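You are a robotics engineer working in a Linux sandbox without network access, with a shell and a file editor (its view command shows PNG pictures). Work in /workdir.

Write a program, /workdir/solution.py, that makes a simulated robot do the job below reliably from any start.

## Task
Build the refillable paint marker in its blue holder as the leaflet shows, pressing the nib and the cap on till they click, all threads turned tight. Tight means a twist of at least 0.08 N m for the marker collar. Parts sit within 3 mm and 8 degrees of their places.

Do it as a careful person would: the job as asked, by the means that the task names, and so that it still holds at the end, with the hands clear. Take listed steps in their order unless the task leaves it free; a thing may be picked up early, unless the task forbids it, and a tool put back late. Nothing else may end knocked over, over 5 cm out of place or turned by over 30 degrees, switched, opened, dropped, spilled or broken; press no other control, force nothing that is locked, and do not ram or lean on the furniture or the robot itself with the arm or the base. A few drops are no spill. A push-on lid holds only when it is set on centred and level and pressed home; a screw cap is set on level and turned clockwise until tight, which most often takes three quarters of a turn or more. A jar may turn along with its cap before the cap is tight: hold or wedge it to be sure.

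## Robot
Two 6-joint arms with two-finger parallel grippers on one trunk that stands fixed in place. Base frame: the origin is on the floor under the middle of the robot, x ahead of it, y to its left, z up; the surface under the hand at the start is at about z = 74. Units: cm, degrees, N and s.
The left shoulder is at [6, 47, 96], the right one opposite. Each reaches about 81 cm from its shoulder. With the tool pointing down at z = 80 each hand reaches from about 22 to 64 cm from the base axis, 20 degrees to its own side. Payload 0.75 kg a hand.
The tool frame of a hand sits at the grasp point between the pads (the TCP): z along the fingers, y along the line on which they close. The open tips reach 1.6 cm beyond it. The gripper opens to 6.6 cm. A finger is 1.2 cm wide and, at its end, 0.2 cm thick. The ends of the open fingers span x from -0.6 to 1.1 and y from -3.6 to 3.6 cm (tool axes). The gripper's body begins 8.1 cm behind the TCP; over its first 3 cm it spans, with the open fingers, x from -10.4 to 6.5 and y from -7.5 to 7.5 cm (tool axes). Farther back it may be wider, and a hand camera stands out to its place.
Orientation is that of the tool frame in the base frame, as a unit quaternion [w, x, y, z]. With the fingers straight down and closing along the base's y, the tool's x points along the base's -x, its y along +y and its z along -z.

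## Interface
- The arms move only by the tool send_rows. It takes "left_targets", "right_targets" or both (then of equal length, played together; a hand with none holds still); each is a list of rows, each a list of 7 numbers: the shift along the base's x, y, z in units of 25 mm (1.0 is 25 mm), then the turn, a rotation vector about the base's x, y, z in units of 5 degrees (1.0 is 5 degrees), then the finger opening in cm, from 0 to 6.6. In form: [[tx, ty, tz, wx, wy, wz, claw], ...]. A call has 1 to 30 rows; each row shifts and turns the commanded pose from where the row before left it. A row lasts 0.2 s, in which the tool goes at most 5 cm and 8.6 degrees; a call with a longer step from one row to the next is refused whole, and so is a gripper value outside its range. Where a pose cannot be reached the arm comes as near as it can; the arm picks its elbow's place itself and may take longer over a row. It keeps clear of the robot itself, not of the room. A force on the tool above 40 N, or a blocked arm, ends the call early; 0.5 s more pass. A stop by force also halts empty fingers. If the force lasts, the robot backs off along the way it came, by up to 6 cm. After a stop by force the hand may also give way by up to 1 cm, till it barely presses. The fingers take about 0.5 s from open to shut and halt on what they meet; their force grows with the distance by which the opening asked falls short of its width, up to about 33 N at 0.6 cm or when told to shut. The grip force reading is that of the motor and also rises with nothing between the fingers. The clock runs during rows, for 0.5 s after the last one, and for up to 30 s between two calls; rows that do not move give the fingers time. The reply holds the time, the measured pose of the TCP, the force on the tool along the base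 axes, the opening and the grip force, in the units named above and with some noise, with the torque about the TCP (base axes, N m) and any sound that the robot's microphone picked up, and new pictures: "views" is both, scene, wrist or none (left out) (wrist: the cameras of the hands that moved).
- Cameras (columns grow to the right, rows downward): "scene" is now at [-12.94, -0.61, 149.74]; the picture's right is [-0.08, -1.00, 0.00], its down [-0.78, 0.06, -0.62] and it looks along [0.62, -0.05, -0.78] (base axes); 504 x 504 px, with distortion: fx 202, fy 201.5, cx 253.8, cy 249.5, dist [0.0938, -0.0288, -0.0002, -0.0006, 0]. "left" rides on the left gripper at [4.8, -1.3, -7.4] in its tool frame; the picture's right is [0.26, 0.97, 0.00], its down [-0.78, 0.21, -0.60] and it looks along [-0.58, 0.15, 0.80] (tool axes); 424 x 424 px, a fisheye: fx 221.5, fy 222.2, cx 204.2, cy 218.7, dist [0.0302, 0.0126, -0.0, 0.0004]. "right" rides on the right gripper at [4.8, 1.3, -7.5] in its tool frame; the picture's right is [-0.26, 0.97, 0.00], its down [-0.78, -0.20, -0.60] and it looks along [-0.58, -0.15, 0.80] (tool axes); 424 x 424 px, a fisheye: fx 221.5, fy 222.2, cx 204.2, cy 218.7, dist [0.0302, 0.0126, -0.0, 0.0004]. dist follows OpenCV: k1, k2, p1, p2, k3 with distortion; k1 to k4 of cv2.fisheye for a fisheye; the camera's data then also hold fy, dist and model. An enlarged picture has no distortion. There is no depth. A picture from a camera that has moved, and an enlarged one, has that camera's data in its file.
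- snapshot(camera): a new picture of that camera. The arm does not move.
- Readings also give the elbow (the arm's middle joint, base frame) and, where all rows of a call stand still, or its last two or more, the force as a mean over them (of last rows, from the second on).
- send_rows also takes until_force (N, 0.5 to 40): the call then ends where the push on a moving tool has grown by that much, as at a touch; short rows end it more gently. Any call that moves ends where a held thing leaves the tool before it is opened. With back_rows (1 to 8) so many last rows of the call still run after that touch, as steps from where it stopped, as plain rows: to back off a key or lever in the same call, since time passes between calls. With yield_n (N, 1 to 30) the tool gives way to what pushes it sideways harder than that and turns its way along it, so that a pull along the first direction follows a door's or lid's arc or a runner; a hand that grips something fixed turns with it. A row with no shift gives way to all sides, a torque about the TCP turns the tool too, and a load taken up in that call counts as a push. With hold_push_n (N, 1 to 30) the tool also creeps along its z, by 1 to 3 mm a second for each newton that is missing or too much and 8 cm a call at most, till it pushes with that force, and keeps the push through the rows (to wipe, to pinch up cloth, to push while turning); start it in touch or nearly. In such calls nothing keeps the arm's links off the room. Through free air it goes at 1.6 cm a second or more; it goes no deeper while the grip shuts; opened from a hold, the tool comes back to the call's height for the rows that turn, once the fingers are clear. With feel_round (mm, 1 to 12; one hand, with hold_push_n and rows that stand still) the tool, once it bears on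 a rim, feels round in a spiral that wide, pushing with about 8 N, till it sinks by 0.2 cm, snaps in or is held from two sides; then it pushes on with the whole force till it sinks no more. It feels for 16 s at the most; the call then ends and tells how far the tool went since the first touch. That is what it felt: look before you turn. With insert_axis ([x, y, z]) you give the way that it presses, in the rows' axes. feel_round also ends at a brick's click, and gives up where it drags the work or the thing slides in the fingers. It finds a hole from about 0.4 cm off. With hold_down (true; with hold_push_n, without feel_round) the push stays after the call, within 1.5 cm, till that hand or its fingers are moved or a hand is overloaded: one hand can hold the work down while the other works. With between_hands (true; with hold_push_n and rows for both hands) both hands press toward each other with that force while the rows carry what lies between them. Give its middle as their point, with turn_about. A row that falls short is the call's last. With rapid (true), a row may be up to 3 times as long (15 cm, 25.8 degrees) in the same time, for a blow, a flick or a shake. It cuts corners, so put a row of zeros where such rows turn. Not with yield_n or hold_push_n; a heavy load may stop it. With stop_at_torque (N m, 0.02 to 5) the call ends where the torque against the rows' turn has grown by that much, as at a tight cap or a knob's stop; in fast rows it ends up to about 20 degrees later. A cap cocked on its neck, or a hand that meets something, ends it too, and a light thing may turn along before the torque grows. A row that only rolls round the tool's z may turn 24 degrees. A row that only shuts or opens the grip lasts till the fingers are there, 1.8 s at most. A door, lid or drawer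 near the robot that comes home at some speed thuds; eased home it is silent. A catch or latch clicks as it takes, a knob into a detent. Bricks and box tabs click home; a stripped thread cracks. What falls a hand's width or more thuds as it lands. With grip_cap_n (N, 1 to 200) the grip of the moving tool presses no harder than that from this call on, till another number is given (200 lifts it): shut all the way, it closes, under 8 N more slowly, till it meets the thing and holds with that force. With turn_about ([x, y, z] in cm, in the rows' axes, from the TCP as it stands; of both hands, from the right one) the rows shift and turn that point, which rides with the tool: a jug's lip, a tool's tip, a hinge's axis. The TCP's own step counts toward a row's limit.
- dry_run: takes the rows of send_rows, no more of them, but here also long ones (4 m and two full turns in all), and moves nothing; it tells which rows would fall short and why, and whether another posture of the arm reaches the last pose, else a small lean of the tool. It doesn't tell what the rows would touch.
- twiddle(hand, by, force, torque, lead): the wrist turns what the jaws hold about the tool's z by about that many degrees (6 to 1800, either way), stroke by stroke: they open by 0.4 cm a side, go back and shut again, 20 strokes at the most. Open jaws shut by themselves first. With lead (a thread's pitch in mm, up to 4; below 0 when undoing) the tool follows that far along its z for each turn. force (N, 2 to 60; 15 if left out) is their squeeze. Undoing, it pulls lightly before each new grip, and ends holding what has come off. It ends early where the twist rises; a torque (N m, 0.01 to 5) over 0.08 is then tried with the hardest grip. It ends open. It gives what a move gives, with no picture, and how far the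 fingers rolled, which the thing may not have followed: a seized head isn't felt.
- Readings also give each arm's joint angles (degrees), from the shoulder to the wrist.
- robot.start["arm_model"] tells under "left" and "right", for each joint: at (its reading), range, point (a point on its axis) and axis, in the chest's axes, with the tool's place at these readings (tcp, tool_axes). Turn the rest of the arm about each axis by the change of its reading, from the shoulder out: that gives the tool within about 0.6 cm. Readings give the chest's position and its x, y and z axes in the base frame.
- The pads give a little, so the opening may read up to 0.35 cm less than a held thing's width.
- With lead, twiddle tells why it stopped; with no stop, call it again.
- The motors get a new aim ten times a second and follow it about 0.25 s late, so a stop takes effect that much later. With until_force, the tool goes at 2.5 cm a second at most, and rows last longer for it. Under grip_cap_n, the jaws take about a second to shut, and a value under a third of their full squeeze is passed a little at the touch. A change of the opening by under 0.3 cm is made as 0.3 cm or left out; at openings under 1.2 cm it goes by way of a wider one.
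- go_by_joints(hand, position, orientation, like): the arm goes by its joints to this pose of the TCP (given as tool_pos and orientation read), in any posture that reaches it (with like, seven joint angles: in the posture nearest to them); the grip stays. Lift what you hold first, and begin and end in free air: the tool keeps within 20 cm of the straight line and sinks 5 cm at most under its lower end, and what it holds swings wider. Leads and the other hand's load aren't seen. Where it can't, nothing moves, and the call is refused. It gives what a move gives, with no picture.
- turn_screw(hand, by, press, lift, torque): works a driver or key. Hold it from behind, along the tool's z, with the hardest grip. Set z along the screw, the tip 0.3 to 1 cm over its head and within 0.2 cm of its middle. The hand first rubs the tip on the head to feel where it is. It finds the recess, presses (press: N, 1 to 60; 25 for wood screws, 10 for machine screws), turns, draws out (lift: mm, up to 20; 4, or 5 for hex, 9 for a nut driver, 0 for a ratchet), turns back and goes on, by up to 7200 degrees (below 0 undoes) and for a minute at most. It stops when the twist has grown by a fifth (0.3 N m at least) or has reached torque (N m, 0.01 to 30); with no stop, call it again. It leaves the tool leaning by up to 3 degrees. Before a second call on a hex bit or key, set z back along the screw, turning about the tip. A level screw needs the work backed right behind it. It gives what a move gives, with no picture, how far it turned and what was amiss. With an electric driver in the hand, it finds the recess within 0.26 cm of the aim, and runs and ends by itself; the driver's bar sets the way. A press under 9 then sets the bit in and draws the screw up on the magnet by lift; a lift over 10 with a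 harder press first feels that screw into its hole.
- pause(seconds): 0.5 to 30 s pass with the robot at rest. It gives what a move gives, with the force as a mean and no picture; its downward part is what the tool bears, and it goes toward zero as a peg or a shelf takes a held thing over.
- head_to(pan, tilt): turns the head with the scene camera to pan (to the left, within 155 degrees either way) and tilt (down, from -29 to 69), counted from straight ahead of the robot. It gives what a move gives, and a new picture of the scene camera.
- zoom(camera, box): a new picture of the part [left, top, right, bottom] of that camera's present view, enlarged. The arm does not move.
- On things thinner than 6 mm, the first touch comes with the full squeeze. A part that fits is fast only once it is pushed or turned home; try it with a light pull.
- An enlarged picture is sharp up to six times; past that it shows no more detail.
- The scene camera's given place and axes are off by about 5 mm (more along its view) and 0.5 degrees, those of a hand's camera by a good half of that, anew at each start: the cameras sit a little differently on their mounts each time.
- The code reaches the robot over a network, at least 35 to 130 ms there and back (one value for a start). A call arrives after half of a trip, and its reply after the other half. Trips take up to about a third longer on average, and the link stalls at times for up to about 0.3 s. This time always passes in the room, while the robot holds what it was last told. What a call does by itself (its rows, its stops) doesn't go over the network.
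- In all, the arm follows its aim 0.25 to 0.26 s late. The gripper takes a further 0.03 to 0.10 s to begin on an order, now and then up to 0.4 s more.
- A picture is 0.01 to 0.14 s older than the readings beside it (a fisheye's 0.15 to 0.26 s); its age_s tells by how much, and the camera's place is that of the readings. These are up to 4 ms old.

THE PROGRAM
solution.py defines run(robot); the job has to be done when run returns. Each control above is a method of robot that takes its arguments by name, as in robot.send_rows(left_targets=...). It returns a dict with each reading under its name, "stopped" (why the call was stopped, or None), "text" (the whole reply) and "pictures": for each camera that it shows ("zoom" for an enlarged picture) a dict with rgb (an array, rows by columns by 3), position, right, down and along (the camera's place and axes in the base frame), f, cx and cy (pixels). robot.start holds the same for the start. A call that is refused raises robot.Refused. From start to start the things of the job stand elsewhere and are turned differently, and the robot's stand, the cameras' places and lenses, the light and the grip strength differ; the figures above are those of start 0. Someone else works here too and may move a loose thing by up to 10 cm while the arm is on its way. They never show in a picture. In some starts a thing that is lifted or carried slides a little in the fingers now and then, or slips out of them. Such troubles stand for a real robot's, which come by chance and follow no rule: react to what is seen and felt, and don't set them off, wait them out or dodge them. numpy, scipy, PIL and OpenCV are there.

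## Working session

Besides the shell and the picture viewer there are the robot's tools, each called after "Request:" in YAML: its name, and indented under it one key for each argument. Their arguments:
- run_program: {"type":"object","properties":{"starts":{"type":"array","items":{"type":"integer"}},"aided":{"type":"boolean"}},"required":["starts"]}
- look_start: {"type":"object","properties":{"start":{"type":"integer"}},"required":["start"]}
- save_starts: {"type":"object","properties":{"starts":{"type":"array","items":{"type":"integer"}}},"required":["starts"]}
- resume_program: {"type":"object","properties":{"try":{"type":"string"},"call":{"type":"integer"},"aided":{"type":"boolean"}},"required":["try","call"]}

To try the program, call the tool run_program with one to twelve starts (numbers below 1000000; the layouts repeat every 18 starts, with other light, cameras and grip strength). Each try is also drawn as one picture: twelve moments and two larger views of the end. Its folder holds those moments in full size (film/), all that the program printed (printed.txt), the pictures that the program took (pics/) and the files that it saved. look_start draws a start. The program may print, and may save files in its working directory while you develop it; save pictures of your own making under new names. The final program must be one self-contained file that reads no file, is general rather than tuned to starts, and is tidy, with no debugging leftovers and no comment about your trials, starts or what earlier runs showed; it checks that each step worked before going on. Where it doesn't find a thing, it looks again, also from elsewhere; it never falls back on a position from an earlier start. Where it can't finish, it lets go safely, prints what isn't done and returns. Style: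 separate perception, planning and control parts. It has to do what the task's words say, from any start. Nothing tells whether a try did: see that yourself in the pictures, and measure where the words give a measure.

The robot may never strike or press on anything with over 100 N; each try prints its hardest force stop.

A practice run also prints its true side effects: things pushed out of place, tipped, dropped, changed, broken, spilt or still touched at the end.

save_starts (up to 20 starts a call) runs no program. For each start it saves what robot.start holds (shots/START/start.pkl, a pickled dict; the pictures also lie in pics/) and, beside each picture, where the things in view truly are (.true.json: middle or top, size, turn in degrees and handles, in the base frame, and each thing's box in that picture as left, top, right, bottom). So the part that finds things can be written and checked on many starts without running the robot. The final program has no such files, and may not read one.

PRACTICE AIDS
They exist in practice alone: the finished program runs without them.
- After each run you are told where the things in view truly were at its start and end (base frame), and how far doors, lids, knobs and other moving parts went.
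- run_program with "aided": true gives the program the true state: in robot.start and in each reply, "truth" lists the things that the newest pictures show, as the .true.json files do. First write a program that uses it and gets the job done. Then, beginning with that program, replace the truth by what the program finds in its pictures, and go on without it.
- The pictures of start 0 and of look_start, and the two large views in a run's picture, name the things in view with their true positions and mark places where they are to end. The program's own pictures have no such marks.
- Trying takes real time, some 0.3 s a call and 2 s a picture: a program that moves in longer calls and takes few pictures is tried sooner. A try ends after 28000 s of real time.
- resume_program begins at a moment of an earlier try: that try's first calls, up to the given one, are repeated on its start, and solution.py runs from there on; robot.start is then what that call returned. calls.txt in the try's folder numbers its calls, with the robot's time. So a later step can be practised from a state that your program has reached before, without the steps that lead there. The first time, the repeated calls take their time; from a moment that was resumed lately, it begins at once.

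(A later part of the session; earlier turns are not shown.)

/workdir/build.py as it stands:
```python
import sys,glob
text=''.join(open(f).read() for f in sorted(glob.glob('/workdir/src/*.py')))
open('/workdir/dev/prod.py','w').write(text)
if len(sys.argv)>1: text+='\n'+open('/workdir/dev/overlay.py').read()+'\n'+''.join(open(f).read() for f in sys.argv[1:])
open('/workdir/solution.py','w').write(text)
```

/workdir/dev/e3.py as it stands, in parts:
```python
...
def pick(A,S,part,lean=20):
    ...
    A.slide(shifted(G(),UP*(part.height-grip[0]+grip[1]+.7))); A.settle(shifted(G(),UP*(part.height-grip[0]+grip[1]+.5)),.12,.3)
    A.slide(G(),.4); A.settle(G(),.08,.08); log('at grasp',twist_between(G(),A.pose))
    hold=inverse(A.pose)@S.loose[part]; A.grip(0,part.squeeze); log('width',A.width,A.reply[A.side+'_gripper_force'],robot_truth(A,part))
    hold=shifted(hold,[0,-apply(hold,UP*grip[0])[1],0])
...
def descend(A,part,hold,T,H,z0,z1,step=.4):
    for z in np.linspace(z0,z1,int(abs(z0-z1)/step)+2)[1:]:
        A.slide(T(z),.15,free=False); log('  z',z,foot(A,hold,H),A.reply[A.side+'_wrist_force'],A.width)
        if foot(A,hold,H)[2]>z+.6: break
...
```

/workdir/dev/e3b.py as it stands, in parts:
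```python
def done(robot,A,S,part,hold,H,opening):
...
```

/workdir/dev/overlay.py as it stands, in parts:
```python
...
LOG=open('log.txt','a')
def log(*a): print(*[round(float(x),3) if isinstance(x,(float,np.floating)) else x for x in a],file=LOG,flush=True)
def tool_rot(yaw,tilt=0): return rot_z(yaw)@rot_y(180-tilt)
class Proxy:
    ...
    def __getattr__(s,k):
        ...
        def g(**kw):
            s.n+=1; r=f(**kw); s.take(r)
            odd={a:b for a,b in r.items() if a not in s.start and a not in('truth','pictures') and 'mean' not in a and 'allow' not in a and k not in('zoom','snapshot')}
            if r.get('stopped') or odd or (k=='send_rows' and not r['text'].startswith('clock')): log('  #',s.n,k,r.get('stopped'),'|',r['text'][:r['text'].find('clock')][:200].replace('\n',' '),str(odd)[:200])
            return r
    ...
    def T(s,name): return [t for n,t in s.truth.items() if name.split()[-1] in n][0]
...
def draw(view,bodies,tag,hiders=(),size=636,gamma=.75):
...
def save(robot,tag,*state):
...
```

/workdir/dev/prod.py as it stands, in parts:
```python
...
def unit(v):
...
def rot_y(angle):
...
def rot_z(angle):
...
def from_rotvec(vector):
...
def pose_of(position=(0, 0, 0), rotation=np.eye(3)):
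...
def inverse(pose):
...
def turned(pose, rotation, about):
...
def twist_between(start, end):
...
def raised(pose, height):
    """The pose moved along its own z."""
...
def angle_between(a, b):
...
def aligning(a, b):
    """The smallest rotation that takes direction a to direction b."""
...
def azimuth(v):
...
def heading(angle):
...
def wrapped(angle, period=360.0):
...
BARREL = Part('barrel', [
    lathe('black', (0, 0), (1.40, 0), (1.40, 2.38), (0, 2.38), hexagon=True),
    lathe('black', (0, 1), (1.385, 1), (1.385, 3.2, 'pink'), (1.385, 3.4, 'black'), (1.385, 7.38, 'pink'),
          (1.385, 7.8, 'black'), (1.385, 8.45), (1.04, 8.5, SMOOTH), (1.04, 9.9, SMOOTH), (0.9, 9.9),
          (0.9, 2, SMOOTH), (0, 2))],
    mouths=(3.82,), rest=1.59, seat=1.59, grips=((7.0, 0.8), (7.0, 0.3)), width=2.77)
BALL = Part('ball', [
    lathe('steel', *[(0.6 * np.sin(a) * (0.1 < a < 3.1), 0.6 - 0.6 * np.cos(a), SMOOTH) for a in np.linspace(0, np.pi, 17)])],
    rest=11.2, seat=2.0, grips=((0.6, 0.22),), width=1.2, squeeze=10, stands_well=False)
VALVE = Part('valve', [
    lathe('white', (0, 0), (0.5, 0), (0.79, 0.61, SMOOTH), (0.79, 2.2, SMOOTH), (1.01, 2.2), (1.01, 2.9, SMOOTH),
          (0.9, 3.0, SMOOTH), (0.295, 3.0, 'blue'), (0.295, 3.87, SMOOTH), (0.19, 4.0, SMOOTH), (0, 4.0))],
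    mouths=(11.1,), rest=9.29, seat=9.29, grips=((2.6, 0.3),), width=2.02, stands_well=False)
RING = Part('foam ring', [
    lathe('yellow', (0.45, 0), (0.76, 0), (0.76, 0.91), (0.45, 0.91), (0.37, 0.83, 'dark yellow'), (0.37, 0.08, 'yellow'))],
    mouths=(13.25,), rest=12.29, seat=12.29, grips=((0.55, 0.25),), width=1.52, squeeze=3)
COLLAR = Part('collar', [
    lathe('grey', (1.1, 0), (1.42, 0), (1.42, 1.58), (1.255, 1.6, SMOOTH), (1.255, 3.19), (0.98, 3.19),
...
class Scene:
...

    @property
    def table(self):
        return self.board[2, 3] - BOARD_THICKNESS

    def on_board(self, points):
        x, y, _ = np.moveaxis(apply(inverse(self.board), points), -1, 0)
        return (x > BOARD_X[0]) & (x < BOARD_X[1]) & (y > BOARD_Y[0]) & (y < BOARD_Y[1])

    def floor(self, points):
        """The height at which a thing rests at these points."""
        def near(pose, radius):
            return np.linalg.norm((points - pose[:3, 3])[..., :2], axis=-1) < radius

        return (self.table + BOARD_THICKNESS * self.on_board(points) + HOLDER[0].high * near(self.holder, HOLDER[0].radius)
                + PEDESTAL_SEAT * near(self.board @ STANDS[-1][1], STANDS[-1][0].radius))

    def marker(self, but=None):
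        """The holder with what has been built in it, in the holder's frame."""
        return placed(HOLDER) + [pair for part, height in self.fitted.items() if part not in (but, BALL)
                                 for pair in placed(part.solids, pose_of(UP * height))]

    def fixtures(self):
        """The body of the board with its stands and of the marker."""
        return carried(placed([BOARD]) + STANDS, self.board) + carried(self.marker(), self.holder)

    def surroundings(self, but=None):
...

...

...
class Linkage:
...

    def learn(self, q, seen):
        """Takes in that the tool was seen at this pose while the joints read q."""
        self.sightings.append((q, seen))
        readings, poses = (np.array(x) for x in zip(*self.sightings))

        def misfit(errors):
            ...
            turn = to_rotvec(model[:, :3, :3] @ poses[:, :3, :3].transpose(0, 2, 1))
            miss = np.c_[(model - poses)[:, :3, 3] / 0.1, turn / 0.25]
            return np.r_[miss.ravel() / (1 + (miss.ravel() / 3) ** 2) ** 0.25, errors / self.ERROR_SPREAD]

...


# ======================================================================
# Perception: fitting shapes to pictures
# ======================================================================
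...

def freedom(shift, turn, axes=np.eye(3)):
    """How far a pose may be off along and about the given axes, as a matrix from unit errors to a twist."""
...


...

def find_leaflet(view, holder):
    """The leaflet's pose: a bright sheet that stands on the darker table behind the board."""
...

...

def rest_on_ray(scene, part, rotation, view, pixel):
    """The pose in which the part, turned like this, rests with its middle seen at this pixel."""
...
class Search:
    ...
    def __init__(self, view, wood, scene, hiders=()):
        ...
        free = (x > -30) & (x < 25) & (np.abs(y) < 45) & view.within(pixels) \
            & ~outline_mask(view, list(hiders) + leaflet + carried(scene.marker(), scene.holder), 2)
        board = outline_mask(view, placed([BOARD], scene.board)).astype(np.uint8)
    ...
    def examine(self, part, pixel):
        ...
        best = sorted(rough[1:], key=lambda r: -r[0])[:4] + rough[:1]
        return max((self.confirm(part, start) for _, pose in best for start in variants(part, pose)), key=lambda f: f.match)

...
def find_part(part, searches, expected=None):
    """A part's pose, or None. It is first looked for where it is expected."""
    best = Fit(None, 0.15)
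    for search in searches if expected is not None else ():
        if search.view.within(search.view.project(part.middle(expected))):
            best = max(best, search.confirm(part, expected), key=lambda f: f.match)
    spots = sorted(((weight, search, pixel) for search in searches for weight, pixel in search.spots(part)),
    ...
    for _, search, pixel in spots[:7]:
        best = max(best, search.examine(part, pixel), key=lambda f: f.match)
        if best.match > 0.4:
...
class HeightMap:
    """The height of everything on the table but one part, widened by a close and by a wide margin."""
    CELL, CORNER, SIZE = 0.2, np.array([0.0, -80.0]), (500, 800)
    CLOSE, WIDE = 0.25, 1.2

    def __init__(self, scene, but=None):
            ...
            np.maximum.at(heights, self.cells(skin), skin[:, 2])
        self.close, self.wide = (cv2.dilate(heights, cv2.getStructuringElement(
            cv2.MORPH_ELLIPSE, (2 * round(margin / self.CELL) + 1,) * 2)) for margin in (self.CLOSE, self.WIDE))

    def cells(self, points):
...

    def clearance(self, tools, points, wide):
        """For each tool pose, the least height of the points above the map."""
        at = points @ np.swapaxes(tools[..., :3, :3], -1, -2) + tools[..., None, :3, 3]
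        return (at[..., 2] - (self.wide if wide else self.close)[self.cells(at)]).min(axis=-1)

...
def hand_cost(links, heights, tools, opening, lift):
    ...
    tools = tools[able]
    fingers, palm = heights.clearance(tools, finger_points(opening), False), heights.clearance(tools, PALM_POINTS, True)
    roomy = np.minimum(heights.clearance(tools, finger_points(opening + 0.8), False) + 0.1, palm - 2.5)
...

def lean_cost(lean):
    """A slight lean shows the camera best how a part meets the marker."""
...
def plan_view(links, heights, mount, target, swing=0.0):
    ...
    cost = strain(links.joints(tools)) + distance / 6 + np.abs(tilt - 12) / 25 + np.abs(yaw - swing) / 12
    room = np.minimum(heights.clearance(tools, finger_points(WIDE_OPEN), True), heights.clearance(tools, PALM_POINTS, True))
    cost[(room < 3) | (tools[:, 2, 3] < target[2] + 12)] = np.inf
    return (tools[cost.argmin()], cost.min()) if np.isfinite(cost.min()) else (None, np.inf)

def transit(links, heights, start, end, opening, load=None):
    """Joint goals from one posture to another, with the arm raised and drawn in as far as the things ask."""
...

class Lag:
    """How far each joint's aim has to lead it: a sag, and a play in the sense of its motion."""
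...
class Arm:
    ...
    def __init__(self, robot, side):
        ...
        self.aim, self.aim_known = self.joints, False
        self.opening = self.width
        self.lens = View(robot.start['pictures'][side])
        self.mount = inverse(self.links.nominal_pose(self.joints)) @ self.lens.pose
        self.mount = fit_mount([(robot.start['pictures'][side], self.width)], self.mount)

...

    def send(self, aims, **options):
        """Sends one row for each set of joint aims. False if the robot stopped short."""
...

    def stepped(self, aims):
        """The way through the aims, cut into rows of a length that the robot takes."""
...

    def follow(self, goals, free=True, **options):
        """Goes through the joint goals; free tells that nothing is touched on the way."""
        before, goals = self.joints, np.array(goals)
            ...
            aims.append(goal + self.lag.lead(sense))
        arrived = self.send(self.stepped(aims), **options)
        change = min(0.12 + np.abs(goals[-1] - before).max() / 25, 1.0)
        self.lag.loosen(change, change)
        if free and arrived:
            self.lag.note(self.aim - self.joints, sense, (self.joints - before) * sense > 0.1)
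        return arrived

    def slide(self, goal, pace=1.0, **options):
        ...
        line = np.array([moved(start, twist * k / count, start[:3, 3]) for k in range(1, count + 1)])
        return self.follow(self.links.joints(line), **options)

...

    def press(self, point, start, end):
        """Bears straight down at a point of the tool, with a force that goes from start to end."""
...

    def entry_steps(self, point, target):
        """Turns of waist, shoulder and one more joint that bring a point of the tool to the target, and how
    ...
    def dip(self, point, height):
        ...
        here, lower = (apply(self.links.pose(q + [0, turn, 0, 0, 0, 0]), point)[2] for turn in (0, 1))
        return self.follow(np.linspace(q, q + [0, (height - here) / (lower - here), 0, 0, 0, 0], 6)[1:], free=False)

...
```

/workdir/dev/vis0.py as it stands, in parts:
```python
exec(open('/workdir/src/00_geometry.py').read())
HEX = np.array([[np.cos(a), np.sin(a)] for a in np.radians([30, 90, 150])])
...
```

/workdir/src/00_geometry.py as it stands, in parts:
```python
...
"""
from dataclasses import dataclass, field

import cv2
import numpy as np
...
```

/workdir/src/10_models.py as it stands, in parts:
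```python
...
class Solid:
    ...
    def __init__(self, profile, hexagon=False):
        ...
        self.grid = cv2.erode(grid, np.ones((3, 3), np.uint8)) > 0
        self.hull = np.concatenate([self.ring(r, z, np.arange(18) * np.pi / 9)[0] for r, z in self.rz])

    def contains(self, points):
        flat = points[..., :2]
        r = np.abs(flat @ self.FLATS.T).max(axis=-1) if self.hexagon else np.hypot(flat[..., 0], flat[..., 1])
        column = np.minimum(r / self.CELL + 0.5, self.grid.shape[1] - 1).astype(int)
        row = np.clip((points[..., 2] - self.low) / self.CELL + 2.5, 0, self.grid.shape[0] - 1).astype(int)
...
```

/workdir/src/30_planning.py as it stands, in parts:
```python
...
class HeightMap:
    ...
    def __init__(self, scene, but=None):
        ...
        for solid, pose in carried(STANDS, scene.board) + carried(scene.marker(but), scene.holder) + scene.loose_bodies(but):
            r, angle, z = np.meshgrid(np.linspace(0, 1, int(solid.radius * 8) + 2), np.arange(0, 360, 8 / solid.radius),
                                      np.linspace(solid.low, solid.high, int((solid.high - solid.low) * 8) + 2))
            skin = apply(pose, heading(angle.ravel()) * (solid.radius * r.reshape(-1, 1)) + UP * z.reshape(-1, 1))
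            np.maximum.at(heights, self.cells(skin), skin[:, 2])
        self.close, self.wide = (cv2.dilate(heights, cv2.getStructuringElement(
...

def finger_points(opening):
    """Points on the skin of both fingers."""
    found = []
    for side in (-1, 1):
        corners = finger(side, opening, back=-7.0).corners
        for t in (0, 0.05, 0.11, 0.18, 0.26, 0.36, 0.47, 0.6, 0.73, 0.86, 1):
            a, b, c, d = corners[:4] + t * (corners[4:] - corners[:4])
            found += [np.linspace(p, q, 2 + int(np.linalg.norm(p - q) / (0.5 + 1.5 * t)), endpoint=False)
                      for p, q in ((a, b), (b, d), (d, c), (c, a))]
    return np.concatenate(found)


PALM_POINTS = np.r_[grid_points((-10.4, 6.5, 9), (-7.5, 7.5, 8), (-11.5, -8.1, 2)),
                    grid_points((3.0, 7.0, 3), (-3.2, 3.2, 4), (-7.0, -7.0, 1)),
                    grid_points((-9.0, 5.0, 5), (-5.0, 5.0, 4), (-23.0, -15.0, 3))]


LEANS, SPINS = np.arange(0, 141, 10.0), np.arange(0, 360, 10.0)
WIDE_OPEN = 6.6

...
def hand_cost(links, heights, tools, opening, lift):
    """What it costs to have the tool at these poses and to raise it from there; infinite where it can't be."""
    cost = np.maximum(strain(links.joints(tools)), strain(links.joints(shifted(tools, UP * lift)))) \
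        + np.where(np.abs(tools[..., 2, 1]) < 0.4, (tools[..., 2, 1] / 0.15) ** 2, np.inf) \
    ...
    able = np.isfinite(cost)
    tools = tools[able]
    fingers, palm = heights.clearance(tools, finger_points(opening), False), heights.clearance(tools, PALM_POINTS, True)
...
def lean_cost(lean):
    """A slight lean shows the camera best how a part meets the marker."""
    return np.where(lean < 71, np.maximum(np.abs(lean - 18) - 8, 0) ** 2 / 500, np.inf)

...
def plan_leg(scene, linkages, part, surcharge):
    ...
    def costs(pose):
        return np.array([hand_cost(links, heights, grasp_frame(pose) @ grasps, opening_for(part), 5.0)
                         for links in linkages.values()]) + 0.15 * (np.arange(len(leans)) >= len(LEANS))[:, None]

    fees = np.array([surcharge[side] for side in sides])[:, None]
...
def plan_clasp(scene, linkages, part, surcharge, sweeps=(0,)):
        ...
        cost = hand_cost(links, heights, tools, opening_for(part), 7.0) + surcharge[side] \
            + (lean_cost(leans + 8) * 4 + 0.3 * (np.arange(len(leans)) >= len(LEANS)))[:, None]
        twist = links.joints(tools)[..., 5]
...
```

View /workdir/tmp/m.png

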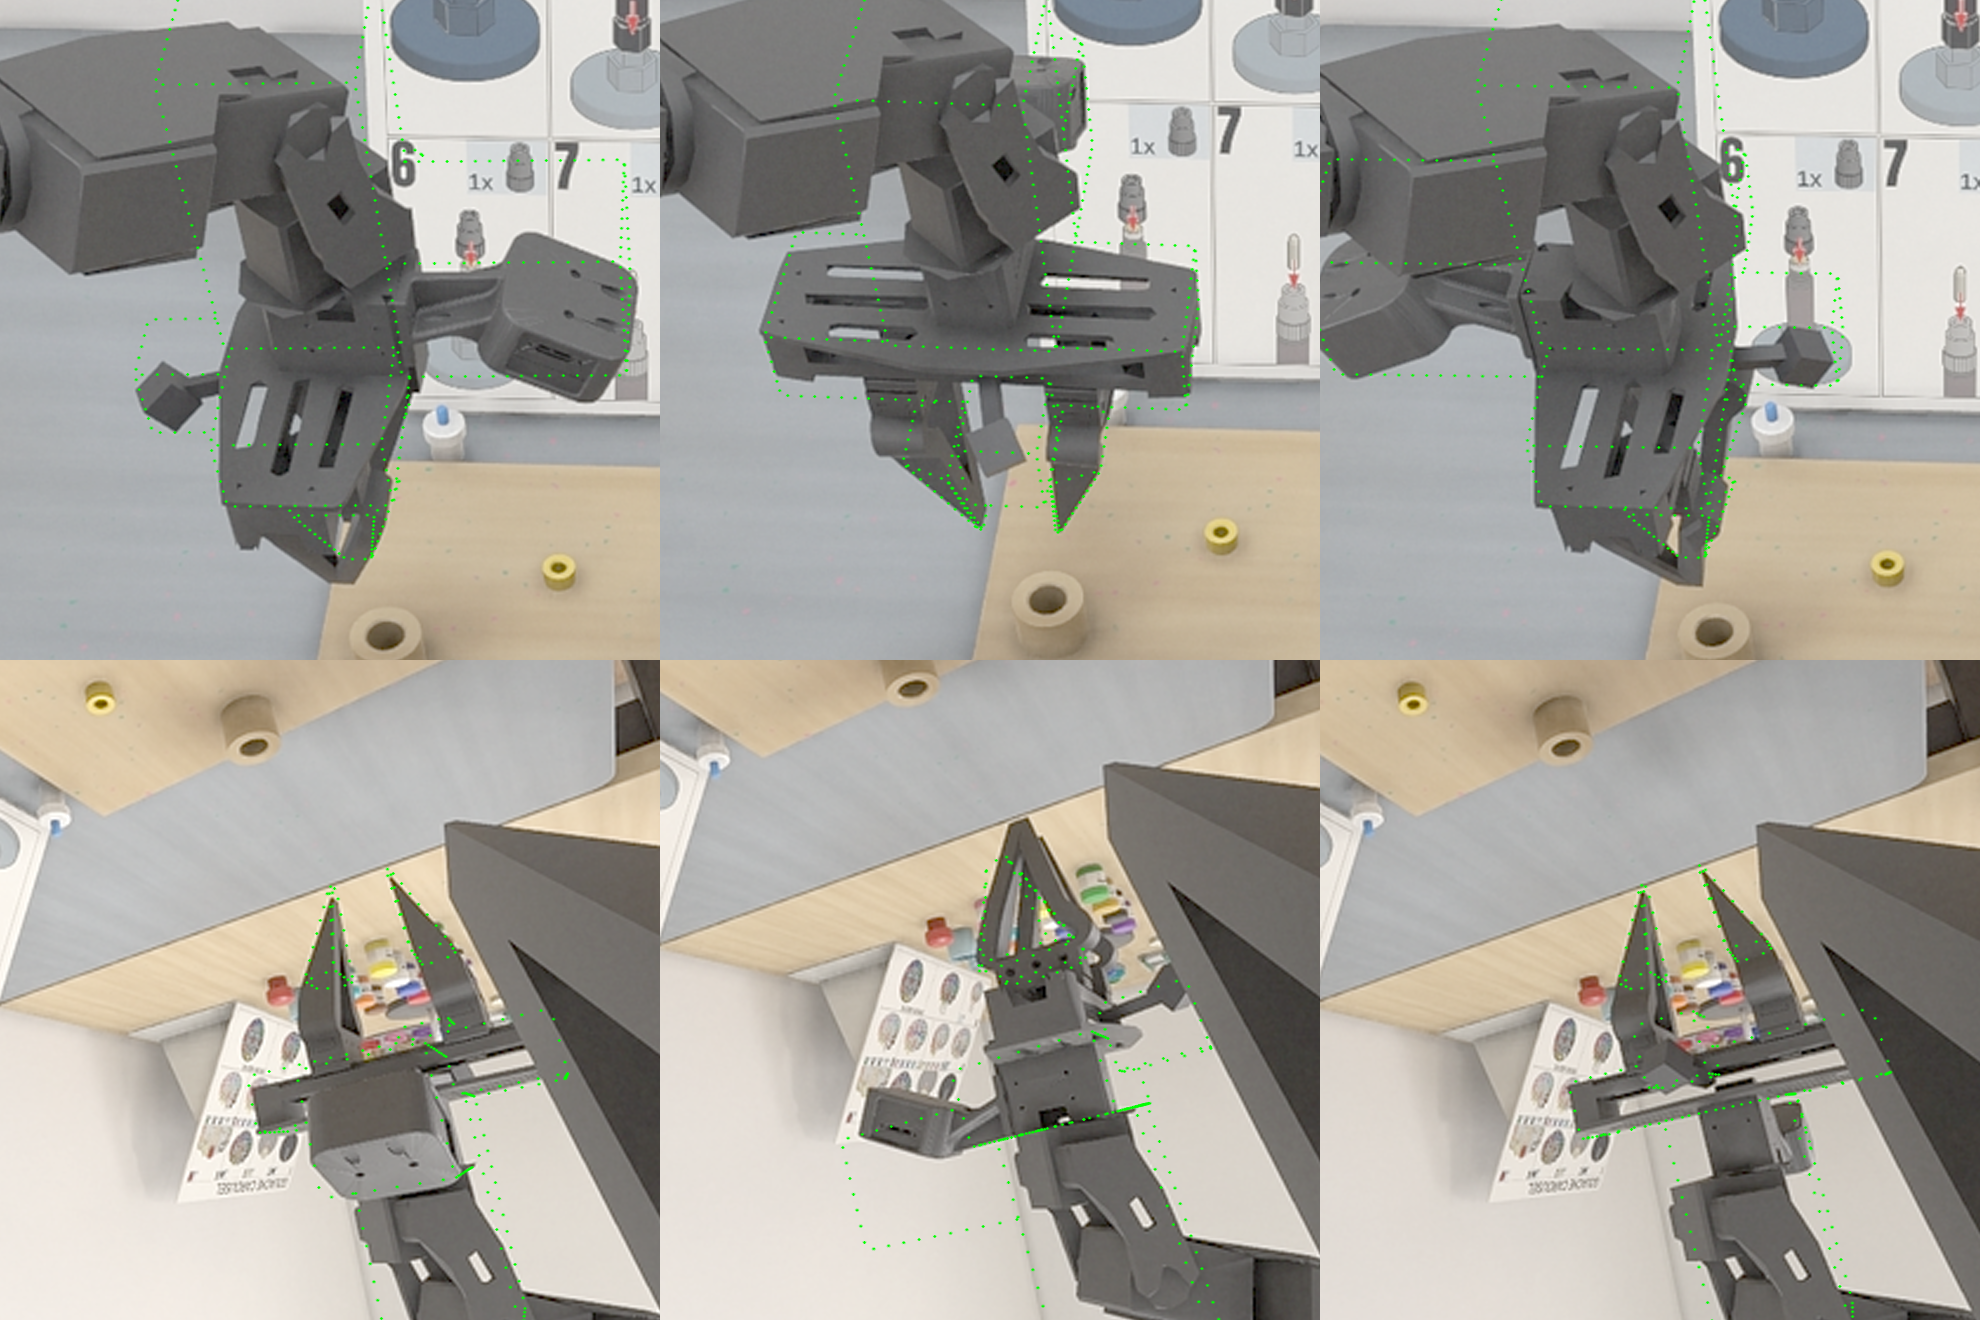

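```bash
cd /workdir; python3 - <<'E'
s=open('src/10_models.py').read()
s=s.replace("""        self.hull = np.concatenate([self.ring(r, z, np.arange(18) * np.pi / 9)[0] for r, z in self.rz])
""","""        self.hull = np.concatenate([self.ring(r, z, np.arange(18) * np.pi / 9)[0] for r, z in self.rz])
        self.shell = np.concatenate([
            self.ring(r, z, np.linspace(0, 2 * np.pi, int(r * 45) + 2))[0]
            for start, run, length in zip(self.rz, step, self.lengths)
            for r, z in np.linspace(start, start + run, int(length * 7) + 2)])
""")
open('src/10_models.py','w').write(s)
s=open('src/30_planning.py').read()
a=s.index("            r, angle, z = np.meshgrid"); b=s.index("            np.maximum.at(")
s=s[:a]+"            skin = apply(pose, solid.shell)\n"+s[b:]
a=s.index("def finger_points(opening):"); b=s.index("LEANS, SPINS =")
s=s[:a]+'''@cache
def finger_points(opening):
    """Points on the skin of both fingers."""
    corners = finger(1, opening).corners
    found = [grid_points((-2.1, 2.8, 5), (opening / 2 + 0.4, opening / 2 + 3.0, 3), (-7.0, -4.5, 3))]
    for t in (0, 0.08, 0.18, 0.3, 0.45, 0.62, 0.8, 1):
        a, b, c, d = corners[:4] + t * (corners[4:] - corners[:4])
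        found += [np.linspace(p, q, 2 + int(np.linalg.norm(p - q) / (0.5 + t)), endpoint=False)
                  for p, q in ((a, b), (b, d), (d, c), (c, a))]
    return np.concatenate(found + [points * [1, -1, 1] for points in found])


# The gripper's rail, the bracket on one side of it, the camera on the other, and the wrist.
PALM_POINTS = np.r_[grid_points((-3.0, 3.0, 4), (-7.5, 7.5, 8), (-11.1, -8.1, 2)),
                    grid_points((-10.5, -4.5, 4), (-2.6, 2.6, 3), (-13.0, -8.3, 3)),
                    grid_points((4.5, 6.5, 2), (-2.5, 2.5, 3), (-9.0, -6.6, 2)),
                    grid_points((-3.3, 3.3, 3), (-3.3, 3.3, 3), (-16.0, -13.5, 2)),
                    grid_points((-5.0, 5.0, 4), (-5.0, 5.0, 4), (-25.0, -19.0, 2))]
'''+s[b:]
s=s.replace("np.arange(0, 141, 10.0)","np.arange(-130, 131, 10.0)")
s=s.replace("return np.where(lean < 71,","return np.where((lean > -1) & (lean < 71),")
s=s.replace("(lean_cost(leans + 8) * 4 +","(lean_cost(leans) + (leans / 20) ** 2 / 2 +")
a=s.index("    cost = np.maximum(strain(links.joints(tools))"); b=s.index("    tools = tools[able]")
s=s[:a]+'''    able = (np.abs(tools[..., 2, 1]) < 0.4) & (tools[..., 2, 2] < -0.2)
    cost = np.full(able.shape, np.inf)
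    cost[able] = np.maximum(*(strain(links.joints(shifted(tools[able], UP * up))) for up in (0, lift))) \\
        + (tools[able, 2, 1] / 0.15) ** 2
    able = np.isfinite(cost)
'''+s[b:]
s=s.replace("""+ 0.15 * (np.arange(len(leans)) >= len(LEANS))[:, None]
""","""+ (0.15 * (np.arange(len(leans)) >= len(LEANS)) + (leans < 0))[:, None]
""")
s=s.replace("np.maximum(np.abs(lean - 18) - 8, 0) ** 2 / 500","np.maximum(np.abs(lean - 21) - 5, 0) ** 2 / 400")
open('src/30_planning.py','w').write(s)
s=open('src/00_geometry.py').read()
s=s.replace("from dataclasses import dataclass, field\n","from dataclasses import dataclass, field\nfrom functools import cache\n")
open('src/00_geometry.py','w').write(s)
E
python3 --version; python3 build.py dev/e4.py; export OMP_NUM_THREADS=1 OPENBLAS_NUM_THREADS=1; (python3 tmp/f.py 0 1 2 3 4 5 6 7 8 > tmp/o1.txt 2>&1 &  python3 tmp/f.py 9 11 12 13 14 15 16 17 > tmp/o2.txt 2>&1; wait); cat tmp/o1.txt tmp/o2.txt
```

```text
Python 3.13.15
[ 6.   47.   95.98]
 0 | barr r30/0.9 | ball r20/0.0 | valv l30/0.5 | foam r20/0.1 | coll r10/0.2 [r10 120] | nib r10/0.1 [r10 0] | cap r10/0.1 [r10 0] 2
 1 | barr l30/1.2 | ball l20/0.5 | valv l30/0.0 | foam r30/1.1 | coll r30/0.7 [l30 90] | nib r40/1.4 [l20 0] | cap l30/0.6 [l20 0] 2
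 2 | barr l50/3.5 | ball r30/0.1 | valv l20/0.3 | foam r20/0.1 | coll r100/8.7>L r50/2.5 [r20 120] | nib r20/0.7 [r20 0] | cap r90/6.4>L r40/2.2 [r20 0] 6
 3 | barr r20/0.1 | ball r30/0.1 | valv l30/0.4 | foam l30/0.6 | coll r20/0.1 [r30 90] | nib r20/0.3 [r30 0] | cap r30/0.4 [r30 0] 2
 4 | barr r30/0.7 | ball l30/0.8 | valv r30/0.4 | foam r30/0.7 | coll r50/3.4 [l30 90] | nib l30/0.0 [l30 0] | cap l30/0.8 [l30 0] 2
 5 | barr l10/0.2 | ball l0/0.7 | valv l20/0.0 | foam l10/0.1 | coll l10/0.1 [l10 120] | nib l20/0.0 [l10 0] | cap l20/0.0 [l10 0] 3
 6 | barr r20/0.1 | ball r20/0.0 | valv r20/0.0 | foam NONE | coll r10/0.1 [r10 120] | nib r10/0.2 [r10 0] | cap l40/1.1 [r10 0] 3
 7 | barr l20/0.1 | ball l10/0.5 | valv r30/0.0 | foam l10/0.1 | coll l20/0.3 [l10 120] | nib l10/0.2 [l10 0] | cap l30/0.1 [l10 0] 3
 8 | barr l10/0.2 | ball l0/0.6 | valv l10/0.1 | foam l10/0.3 | coll r120/9.2>L l50/4.3 [l10 120] | cap l20/0.0 [l10 0] 4
[ 6.   47.   95.98]
 9 | barr r20/0.2 | ball l10/0.3 | valv l50/3.8 | foam l20/0.0 | coll l30/0.1 [l20 120] | nib l20/0.1 [l20 0] | cap r100/6.5>L r40/2.2 [l20 0] 4
11 | barr r90/12.7>L r50/2.7 | ball l10/0.6 | valv l10/0.3 | foam r30/1.1 | coll l20/0.0 [l10 120] | nib l20/0.0 [l10 0] | cap r50/3.4 [l10 0] 4
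12 | barr l10/0.2 | ball l10/0.3 | valv l20/0.0 | foam r20/3.1>U l10/0.1 | coll l20/0.0 [l20 120] | nib l20/0.0 [l20 0] | cap l30/0.9 [l20 0] 3
13 | barr l10/0.2 | ball l10/0.5 | valv l10/0.1 | foam l20/0.1 | coll r20/0.2 [l10 120] | nib l10/0.1 [l10 0] | cap r50/3.5 [l10 0] 2
14 | barr l50/3.7 | ball l0/0.6 | valv l10/0.1 | foam l10/0.2 | coll l30/0.6 [l10 120] | nib r30/0.4 [l10 0] | cap l10/0.1 [l10 0] 2
15 | barr l10/0.2 | ball l10/0.5 | valv l100/5.7>L r50/2.2 | foam l20/0.0 | coll l20/0.0 [l10 120] | nib l10/0.4 [l10 0] | cap l10/0.1 [l10 0] 4
16 | barr l20/0.1 | ball l10/0.4 | valv l10/0.5 | foam r30/0.7 | coll l10/0.2 [l10 120] | nib r40/0.8 [l10 0] | cap r50/3.3 [l10 0] 3
17 | barr l20/0.1 | ball l10/0.3 | valv l10/0.5 | foam r20/0.3 | coll l20/0.1 [l20 120] | nib r30/0.4 [l20 0] | cap l30/0.0 [l20 0] 3
```

```bash
cd /workdir; python3 - <<'E'
s=open('src/30_planning.py').read()
s=s.replace('''"""The height of everything on the table but one part, widened by a close and by a wide margin."""''','''"""The height of everything on the table but one part: exact, and widened by a close and by a wide margin."""''')
s=s.replace("""    CLOSE, WIDE = 0.25, 1.2
""","")
s=s.replace("""        self.close, self.wide = (cv2.dilate(heights, cv2.getStructuringElement(
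            cv2.MORPH_ELLIPSE, (2 * round(margin / self.CELL) + 1,) * 2)) for margin in (self.CLOSE, self.WIDE))
""","""        self.exact, self.close, self.wide = (cv2.dilate(heights, cv2.getStructuringElement(cv2.MORPH_ELLIPSE, (size, size)))
                                             for size in (1, 3, 13))
""")
s=s.replace('''    def clearance(self, tools, points, wide):
        """For each tool pose, the least height of the points above the map."""''','''    def clearance(self, tools, points, layer):
        """For each tool pose, the least height of the points above one layer of the map."""''')
s=s.replace("(self.wide if wide else self.close)[self.cells(at)]).min(axis=-1)","""layer[self.cells(at)]).min(axis=-1)

    def headroom(self, tools, opening, load=np.zeros((0, 3))):
        \"\"\"How far the hand, with the points of its load, is above all that comes within the wide margin.\"\"\"
        return np.minimum(self.clearance(tools, np.r_[finger_points(opening), load], self.wide),
                          self.clearance(tools, PALM_POINTS, self.wide) - 0.5)""")
a=s.index("    fingers, palm = heights.clearance(tools"); b=s.index("def lean_cost")
s=s[:a]+'''    for fine, wider, finger_layer, palm_layer, above in ((np.inf, 0, heights.exact, heights.close, 0.3),
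                                                         (6.0, 0, heights.close, heights.wide, 0.5),
                                                         (1.0, 0.8, heights.close, heights.wide, 2.5)):
        cost[able] += np.where((heights.clearance(tools, finger_points(opening + wider), finger_layer) < 0.05)
                               | (heights.clearance(tools, PALM_POINTS, palm_layer) < above), fine, 0)
    return cost


'''+s[b:]
s=s.replace("""    room = np.minimum(heights.clearance(tools, finger_points(WIDE_OPEN), True), heights.clearance(tools, PALM_POINTS, True))
    cost[(room < 3) |""","""    cost[(heights.headroom(tools, WIDE_OPEN) < 3) |""")
a=s.index("def transit(")
s=s[:a]+'''def plan_bore_view(links, heights, mount, eye):
    """A pose of the tool that has its camera at the eye, with what lies straight below in the picture; or None."""
    yaw, tilt, spin = grid_points((-40, 40, 5), (0, 40, 9), (-150, 150, 11)).T
    rotations = rot_z(azimuth(eye - links.shoulder) + yaw) @ rot_y(180 - tilt) @ rot_z(spin)
    tools = pose_of(eye - rotations @ mount[:3, 3], rotations)
    down = -rotations[:, 2]
    cost = strain(links.joints(tools)) + (spin / 150) ** 2
    cost[(down @ mount[:3, 2] < 0.7) | (down[:, 0] < -0.3) | (heights.headroom(tools, WIDE_OPEN) < 1.5)] = np.inf
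    return tools[cost.argmin()] if np.isfinite(cost.min()) else None


def transit(links, heights, start, end, opening, load):
    """Joint goals from one posture to another, with the arm raised and drawn in as far as the things ask."""
    t = np.linspace(0, 1, 41)[:, None]
    hump = np.minimum(np.minimum(t, 1 - t) * 5, 1)
    best = (-np.inf, None)
    for rise, fold in ((0, 0), (3, 0), (6, 0), (10, 0), (12, 10), (15, 0), (20, 18), (22, 5), (30, 25), (40, 35)):
        way = start + (end - start) * np.clip(t * 1.4 - 0.2, 0, 1) + hump * np.array([0, -rise, fold, 0, 0, 0])
        room = heights.headroom(links.pose(way), opening, load)
        needed = np.minimum(2.0, np.where(t[:, 0] < 0.5, room[0], room[-1]) - 0.3 + 3 * hump[:, 0])
        if (room - needed).min() > best[0]:
            best = ((room - needed).min(), way[[6, 8, 32, 34, 40]] if rise else way[-1:])
        if best[0] >= 0:
            break
    return best[1]
'''
open('src/30_planning.py','w').write(s)

s=open('src/10_models.py').read()
s=s.replace('''    def learn(self, q, seen):
        """Takes in that the tool was seen at this pose while the joints read q."""
        self.sightings.append((q, seen))
        readings, poses = (np.array(x) for x in zip(*self.sightings))
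''','''    def learn(self, q, seen, doubt):
        """Takes in that the tool was seen at this pose while the joints read q."""
        self.sightings.append((q, seen, np.hypot(2 * doubt, np.repeat([0.08, 0.2], 3))))
        readings, poses, doubts = (np.array(x) for x in zip(*self.sightings))
''')
s=s.replace("miss = np.c_[(model - poses)[:, :3, 3] / 0.1, turn / 0.25]","miss = np.c_[(model - poses)[:, :3, 3], turn] / doubts")
open('src/10_models.py','w').write(s)

s=open('src/40_control.py').read()
s=s.replace('''class Lag:''','''class Setback(Exception):
    """A step did not work."""


class Lag:''')
s=s.replace('''        self.opening = self.width
''','''        self.opening = self.width
        self.load, self.hold = None, None
        self.parked, self.wood = False, None
''')
a=s.index("    def send(self, aims"); b=s.index("    def stepped(")
s=s[:a]+'''    @property
    def holding(self):
        """Whether the fingers are as far apart as the load asks."""
        return self.load is not None and -0.55 < self.width - self.load.width < 0.3

    def hiders(self, with_load=True):
        load = placed(self.load.solids, self.pose @ self.hold) if self.load and with_load else []
        return finger_hiders(self.pose, self.width) + load

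    def load_points(self):
        return apply(self.hold, self.load.hull[::2]) if self.load else np.zeros((0, 3))

    def send(self, aims, **options):
        """Sends one row for each set of joint aims."""
        poses = self.links.nominal_pose(np.array([self.aim, *aims]))
        rows = [np.r_[twist_between(a, b) / self.ROW_UNITS, self.opening].tolist() for a, b in zip(poses, poses[1:])]
        for first in range(0, len(rows), 30):
            self.reply = self.robot.send_rows(**{self.side + '_targets': rows[first:first + 30]}, **options)
            self.aim = aims[min(first + 30, len(rows)) - 1]
            if self.reply['stopped']:
                self.aim, self.aim_known = self.joints + self.lag.lead(0), False
                self.lag.loosen(1.0)
                raise Setback(f"the {self.side} arm stopped: {self.reply['stopped']}")

'''+s[b:]
s=s.replace('''    def follow(self, goals, free=True, **options):
        """Goes through the joint goals; free tells that nothing is touched on the way."""''','''    def follow(self, goals, free=True, rest=0):
        """Goes through the joint goals and rests for some rows; free tells that nothing is touched on the way."""''')
s=s.replace("arrived = self.send(self.stepped(aims), **options)","self.send(self.stepped(aims) + aims[-1:] * rest)")
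s=s.replace("        if free and arrived:\n","        if free:\n").replace("        return arrived\n","")
s=s.replace("        return self.follow(self.links.joints(line), **options)","        self.follow(self.links.joints(line), **options)")
s=s.replace("        return self.follow(np.linspace(q, q + [0, (height","        self.follow(np.linspace(q, q + [0, (height")
a=s.index("    def press(self"); b=s.index("    def entry_steps(")
s=s[:a]+'''    def press(self, point, most, deepest):
        """Bears straight down at a point of the tool, harder and harder, till something clicks, the force
        reads most or the point has sunk by deepest. Tells whether it clicked."""
        q, start = self.joints, self.pose
        sinking, *sideways = (self.links.joints(shifted(start, 0.1 * way)) * 10 - self.links.joints(start) * 10
                              for way in (-UP, *np.eye(3)[:2]))
        give = -self.levers(point)[:, 2] * (180 / np.pi) ** 2 / 100 / self.STIFFNESS
        base, trim, clicked = q + self.lag.lead(np.clip(sinking / 0.2, -1, 1)), np.zeros(6), False
        for force in np.arange(2.0, 45.0, 2.5):
            drift = apply(self.pose, point) - apply(start, point)
            trim -= 0.7 * drift[:2] @ sideways
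            self.send(list(np.linspace(self.aim, base - sinking * drift[2] + give * force + trim, 4)[1:]))
            clicked = 'snap' in str(self.reply.get('heard')) or 'click' in str(self.reply.get('heard'))
            log('  press', force, apply(self.pose, point) - apply(start, point), self.reply[self.side + '_wrist_force'], self.width, self.reply.get('heard'))  # dev
            if clicked or self.reply[self.side + '_wrist_force'][2] > most or drift[2] < -deepest:
                break
        self.send(list(np.linspace(self.aim, self.joints + self.lag.lead(0), 5)[1:]))
        return clicked

    def wind(self, tool, centre, angle, sink):
        """Turns the tool from a pose clockwise round an upright axis, sinking; gives the twist that it then meets."""
        shares = np.linspace(0, 1, int(angle / 6) + 1)[1:]
        self.follow([self.links.joints(shifted(turned(tool, rot_z(-angle * t), centre), -UP * sink * t)) for t in shares],
                    free=False)
        moment, force = (np.array(self.reply[self.side + name]) for name in ('_moment', '_wrist_force'))
        return moment[2] + np.cross((self.pose[:3, 3] - centre) / 100, force)[2]

'''+s[b:]
open('src/40_control.py','w').write(s)
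E
cat > src/27_closeup.py <<'E'


# ======================================================================
# Perception: close looks with a hand's camera
# ======================================================================

def best_fit(fits):
    return max(fits, key=lambda fit: fit.match)


def locate_hand(view, tool, scene, hiders, lost):
    """Where the tool truly is, from the board and the marker in its camera's picture."""
    body, spread = scene.fixtures(), freedom(2, 5) if lost else freedom(0.5, 1)
    starts = swing_to_edges(body, np.eye(4), view, hiders) if lost else [None]
    fit = best_fit(fit_pose(body, np.eye(4), [view], spread, tool[:3, 3], hiders, (10, 8, 6, 4, 3, 2, 2), start)
                   for start in starts)
    return Fit(inverse(fit.pose) @ tool, fit.match, fit.doubt)


def sight_loose(view, wood, scene, part, hiders):
    """The exact pose of a loose part that is near where the scene has it. One that lies may point either way."""
    body, pose = placed(part.solids), scene.loose[part]
    middle, hiders = part.middle(pose), hiders + scene.loose_bodies(part) + scene.fixtures()[1:-1]
    poses = variants(part, pose) + ([turned(pose, rot_z(180), middle)] if abs(pose[2, 2]) < 0.7 else [])
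    fits = []
    for start in poses:
        start = slide_to_edges(body, start, view, middle, 1.0, (0.88, 0.92, 0.96, 1, 1.04, 1.08, 1.12), hiders)
        fit = fit_pose(body, start, [view], freedom(0.4, [3, 3, 10]), part.middle(start), hiders, (14, 9, 6, 4, 3, 2, 2))
        fits.append((fit.match * (0.5 + colour_match(carried(body, fit.pose), view, wood, hiders)), fit))
    log('  ways', [(round(w, 2), round(f.match, 2)) for w, f in fits])  # dev
    return max(fits, key=lambda pair: pair[0])[1]


def sight_held(view, tool, part, hold, hiders):
    """The pose of a part between the fingers, which may have slid or swung there."""
    body, pose = placed(part.solids), tool @ hold
    grip, across = apply(pose, UP * part.grips[0][0]), tool[:3, 1]
    front = unit(np.cross(across, pose[:3, 2]))
    spread = freedom([0.25, 0.06, 0.25], [1.5, 6, 3], np.c_[front, across, np.cross(front, across)])
    best = fit_pose(body, pose, [view], spread, grip, hiders)
    for good, reach, swings in ((0.72, 0.5, (0, -6, 6)), (0.45, 1.5, (0, -12, 12, -24, 24))):
        if best.match < good:
            starts = (slide_to_edges(body, turned(pose, from_rotvec(across * swing), grip), view, grip, reach,
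                                     (0.94, 0.97, 1, 1.03, 1.06), hiders) for swing in swings)
            best = best_fit([best] + [fit_pose(body, pose, [view], spread, grip, hiders, start=start) for start in starts])
    return best


def sight_marker(view, scene, hiders, but=None):
    """The exact pose of the holder with what is built in it, true above all at its top."""
    body, top = scene.marker(but), apply(scene.holder, UP * scene.top)
    best = fit_pose(body, scene.holder, [view], freedom(0.15, [0.4, 0.4, 2]), top, hiders)
    if best.match < 0.55:
        start = slide_to_edges(body, scene.holder, view, top, 1.5, (0.98, 1, 1.02), hiders)
        best = best_fit([best] + [fit_pose(body, start @ pose_of(rotation=rot_z(turn)), [view], freedom(0.15, [1, 1, 5]),
                                           apply(start, UP * scene.top), hiders) for turn in (0, -15, 15)])
    return best


def sight_fitted(view, scene, marker, part, hiders):
    """The pose of a part that sits on the marker's axis, somewhere between its seat and its mouth."""
    body, hiders = placed(part.solids), hiders + carried(scene.marker(part), marker)
    fits = [fit_pose(body, raised(marker, height), [view], freedom([0.04, 0.04, 0.3], [1.5, 1.5, 2]),
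                     apply(marker, UP * (height + part.height / 2)), hiders)
            for height in np.arange(part.seat, part.mouths[0], 0.25)]
    return best_fit(fits)
E
cat > src/50_job.py <<'E'


# ======================================================================
# The job
# ======================================================================

TABLE_HEIGHT = 74.0
SEARCH_ORDER = [CAP, BARREL, RING, VALVE, COLLAR, NIB, BALL]


class Bench:
    """Both arms and what they know of the table: moving about in it and looking."""

    def __init__(self, robot):
        self.robot = robot
        self.arms = {side: Arm(robot, side) for side in ('left', 'right')}
        self.scene = self.lens = self.wood = self.correction = None

    @property
    def linkages(self):
        return {side: arm.links for side, arm in self.arms.items()}

    @property
    def surcharges(self):
        return {side: 0.5 * arm.parked + 0.7 * (arm.wood is None) for side, arm in self.arms.items()}

    def go(self, arm, tool, opening=None):
        """Rises clear of the things, crosses over and comes straight down to a pose."""
        heights, load, arm.parked = HeightMap(self.scene), arm.load_points(), False
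        rise = 1.5 - heights.headroom(arm.pose, max(arm.width, opening or 0), load)
        if rise > 0.4:
            arm.slide(shifted(arm.pose, UP * rise), 0.7, free=False)
        arm.opening = opening or arm.opening
        above = max(1.5 - heights.headroom(tool, max(arm.width, arm.opening), load), 0)
        arm.follow(transit(arm.links, heights, arm.joints, arm.links.joints(shifted(tool, UP * above)),
                           max(arm.width, arm.opening), load), rest=2)
        arm.take_bearings()
        if above > 0.3:
            arm.slide(tool, 0.7, rest=2)

    def park(self, arm):
        tool = pose_of([25, np.sign(arm.links.shoulder[1]) * 45, 105], rot_y(175))
        if self.scene is None:
            arm.follow([arm.links.joints(tool)])
        elif not arm.parked:
            self.go(arm, tool)
        arm.parked = True

    def use(self, side):
        """An arm, ready for work: the other one is out of its way, and it knows how its readings err."""
        for other in set(self.arms) - {side}:
            self.park(self.arms[other])
        arm, seen = self.arms[side], 0
        for swing, back in ((0, 0), (40, 0), (-40, 0), (0, 8), (30, 12), (-30, 12)) if arm.wood is None else ():
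            toward = heading(azimuth(arm.links.shoulder - self.scene.holder[:3, 3]))
            tools = (plan_view(arm.links, HeightMap(self.scene), arm.mount, self.scene.holder[:3, 3] + toward * (back + more), swing)[0]
                     for more in (0, 6, 12, 18))
            self.go(arm, next(tool for tool in tools if tool is not None), WIDE_OPEN)
            view, located = self.locate(arm, lost=seen == 0)
            seen += located
            if seen == 3:
                arm.wood = wood_colour(view, self.scene.board)
                break
        if arm.wood is None:
            raise Setback(f'the {side} camera does not find the board')
        return arm

    def locate(self, arm, lost=False):
        """Takes a wide picture and learns from it where the hand truly is."""
        view = arm.look()
        fit = locate_hand(view, arm.pose, self.scene, arm.hiders() + self.scene.loose_bodies(), lost)
        log('loc', arm.side, fit.match, twist_between(arm.pose, fit.pose), fit.doubt)  # dev
        if fit.match > 0.5:
            arm.links.learn(arm.joints, fit.pose, fit.doubt)
        view.pose = arm.pose @ arm.mount
        if fit.match < 0.6: draw(view, [self.scene.fixtures()], 'loc', arm.hiders())  # dev
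        return view, fit.match > 0.5

    def tiles(self, board):
        """Enlarged pictures of the board and of the table on both sides of it."""
        half = self.lens.focal[0] * 0.21
        middles = np.clip(self.lens.project(apply(board, [[0, y, 0] for y in (0, 26, -26)])), half, self.lens.size - half)
        return [View(self.robot.zoom(camera='scene', box=np.r_[middle - half, middle + half].tolist())['pictures']['zoom'],
                     self.lens.pose) for middle in middles]

    def find_board(self):
        """Sets up the scene from the head's camera, which is turned if it doesn't show the board well."""
        for pan in (None, 0, 20, -20):
            reply = self.robot.snapshot(camera='scene') if pan is None else self.robot.head_to(pan=pan, tilt=52)
            self.lens = View(reply['pictures']['scene'])
            rough = rough_holder(self.lens, TABLE_HEIGHT)
            tiles = self.tiles(rough)
            fit, correction = fit_board([self.lens] + tiles, rough)
            log('board', fit.match, fit.pose[:3, 3])  # dev
            if fit.match > 0.35:
                for view in [self.lens] + tiles:
                    view.pose = correction @ view.pose
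                self.wood = wood_colour(self.lens, fit.pose)
                self.scene = Scene(fit.pose, fit.pose, find_leaflet(self.lens, fit.pose))
                self.scene.loose[BALL] = fit.pose @ raised(STANDS[-1][1], PEDESTAL_SEAT)
                return tiles
        raise Setback('the holder is not in sight')

    def survey(self):
        """Parks the arms and looks where the holder and the loose parts are. Hidden ones keep their last places."""
        for arm in self.arms.values():
            self.park(arm)
        tiles = self.find_board() if self.scene is None else self.tiles(self.scene.board)
        scene = self.scene
        scene.holder = follow_holder(tiles[0], scene)
        self.note_parts([Search(tile, self.wood, scene) for tile in tiles], SEARCH_ORDER)
        draw(tiles[0], [scene.fixtures(), scene.loose_bodies()], 'survey')  # dev

    def note_parts(self, searches, parts):
        for part in parts:
            if part not in self.scene.fitted:
                fit = find_part(part, searches, self.scene.loose.get(part))
                log('  found', part.name, fit.match, None if fit.pose is None else (part.middle(fit.pose), fit.pose[:3, 2]))  # dev
                if fit.pose is not None:
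                    self.scene.loose[part] = right_way_up(part, fit.pose)

    def search_closely(self):
        """Looks over the table with the hands' cameras till no part is missing."""
        for x, y in ((3, 9), (3, -9), (-13, 9), (-13, -9), (3, 27), (3, -27), (-13, 27), (-13, -27)):
            missing = [part for part in SEARCH_ORDER if part not in self.scene.loose and part not in self.scene.fitted]
            if not missing:
                return
            target, heights = apply(self.scene.board, [x, y, 0]), HeightMap(self.scene)
            side = min(self.arms, key=lambda s: plan_view(self.arms[s].links, heights, self.arms[s].mount, target)[1]
                       + self.surcharges[s])
            arm = self.use(side)
            tool = plan_view(arm.links, heights, arm.mount, target)[0]
            if tool is not None:
                self.go(arm, tool, WIDE_OPEN)
                views = [self.locate(arm)[0], arm.look_at(target[None], 12.0)]
                self.note_parts([Search(view, arm.wood, self.scene, arm.hiders()) for view in views], missing)

    def look_at_marker(self, arm, but=None):
        """A close view of the marker's top and of what the hand holds over it, and the marker's pose in it."""
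        scene = self.scene
        points = apply(scene.holder, grid_points((-1.9, 1.9, 2), (-1.9, 1.9, 2), (scene.top - 4.5, scene.top, 2)))
        view = arm.look_at(np.r_[points, apply(arm.pose, arm.load_points())], 0.3)
        hiders = arm.hiders() + (placed(but.solids, raised(scene.holder, scene.fitted[but])) if but else [])
        fit = sight_marker(view, scene, hiders, but)
        log('marker', fit.match, twist_between(raised(scene.holder, scene.top), raised(fit.pose, scene.top)), fit.doubt)  # dev
        if fit.match < 0.3:
            draw(view, [carried(scene.marker(but), fit.pose)], 'nomarker', hiders)  # dev
            raise Setback('the marker is not where it was')
        return view, fit.pose

    def check_load(self, arm, view, hiders=()):
        """Sees how the load now sits in the fingers."""
        part = arm.load
        fit = sight_held(view, arm.pose, part, arm.hold, arm.hiders(with_load=False) + list(hiders))
        log('held', part.name, fit.match, arm.width, twist_between(arm.hold, inverse(arm.pose) @ fit.pose), fit.doubt)  # dev
        if not arm.holding:
            raise Setback(f'the {part.name} has slipped out')
        if fit.match > 0.3:
            arm.hold = inverse(arm.pose) @ fit.pose
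        return fit.match > 0.3

    def check_fitted(self, arm, part):
        """Sees how high a part sits in the marker; gives its pose."""
        view, marker = self.look_at_marker(arm, part)
        fit = sight_fitted(view, self.scene, marker, part, arm.hiders())
        foot = apply(inverse(marker), fit.pose[:3, 3])
        log('fitted', part.name, fit.match, foot, angle_between(fit.pose[:3, 2], UP), 'truth', truth(self, part))  # dev
        draw(view, [placed(part.solids, fit.pose), carried(self.scene.marker(part), marker)], 'fitted ' + part.name, arm.hiders())  # dev
        if fit.match < 0.3:
            del self.scene.fitted[part]
            raise Setback(f'the {part.name} is not on the marker')
        self.scene.fitted[part] = foot[2]
        return marker, fit.pose


class Job(Bench):
    """The steps of the leaflet."""
    ROUNDS = 6
    AIMING_OFF = 0.08 * np.array([(0, 0), (0, 0), (1, 0), (-1, 0), (0, 1), (0, -1), (2, 0), (-2, 0), (0, 0)])

    def __init__(self, robot):
        super().__init__(robot)
        self.done = []

    def build(self):
        for part in PARTS[len(self.done):]:
            for attempt in range(self.ROUNDS):
                try:
                    self.add(part)
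                    break
                except Setback as setback:
                    log('SETBACK', part.name, setback)  # dev
                    self.free_hands()
                    if attempt == self.ROUNDS - 1:
                        raise
            self.done.append(part)
            log('DONE', part.name, self.robot.n); save(self.robot, part.name.split()[-1], self)  # dev

    def add(self, part):
        if part not in self.scene_fitted():
            self.survey()
            if part not in self.scene.loose or part is BARREL:
                self.search_closely()
            arm = self.fetch(part)
            self.insert(arm, part)
            if part is BALL:
                self.check_ball(arm)
                return
            self.check_fitted(arm, part)
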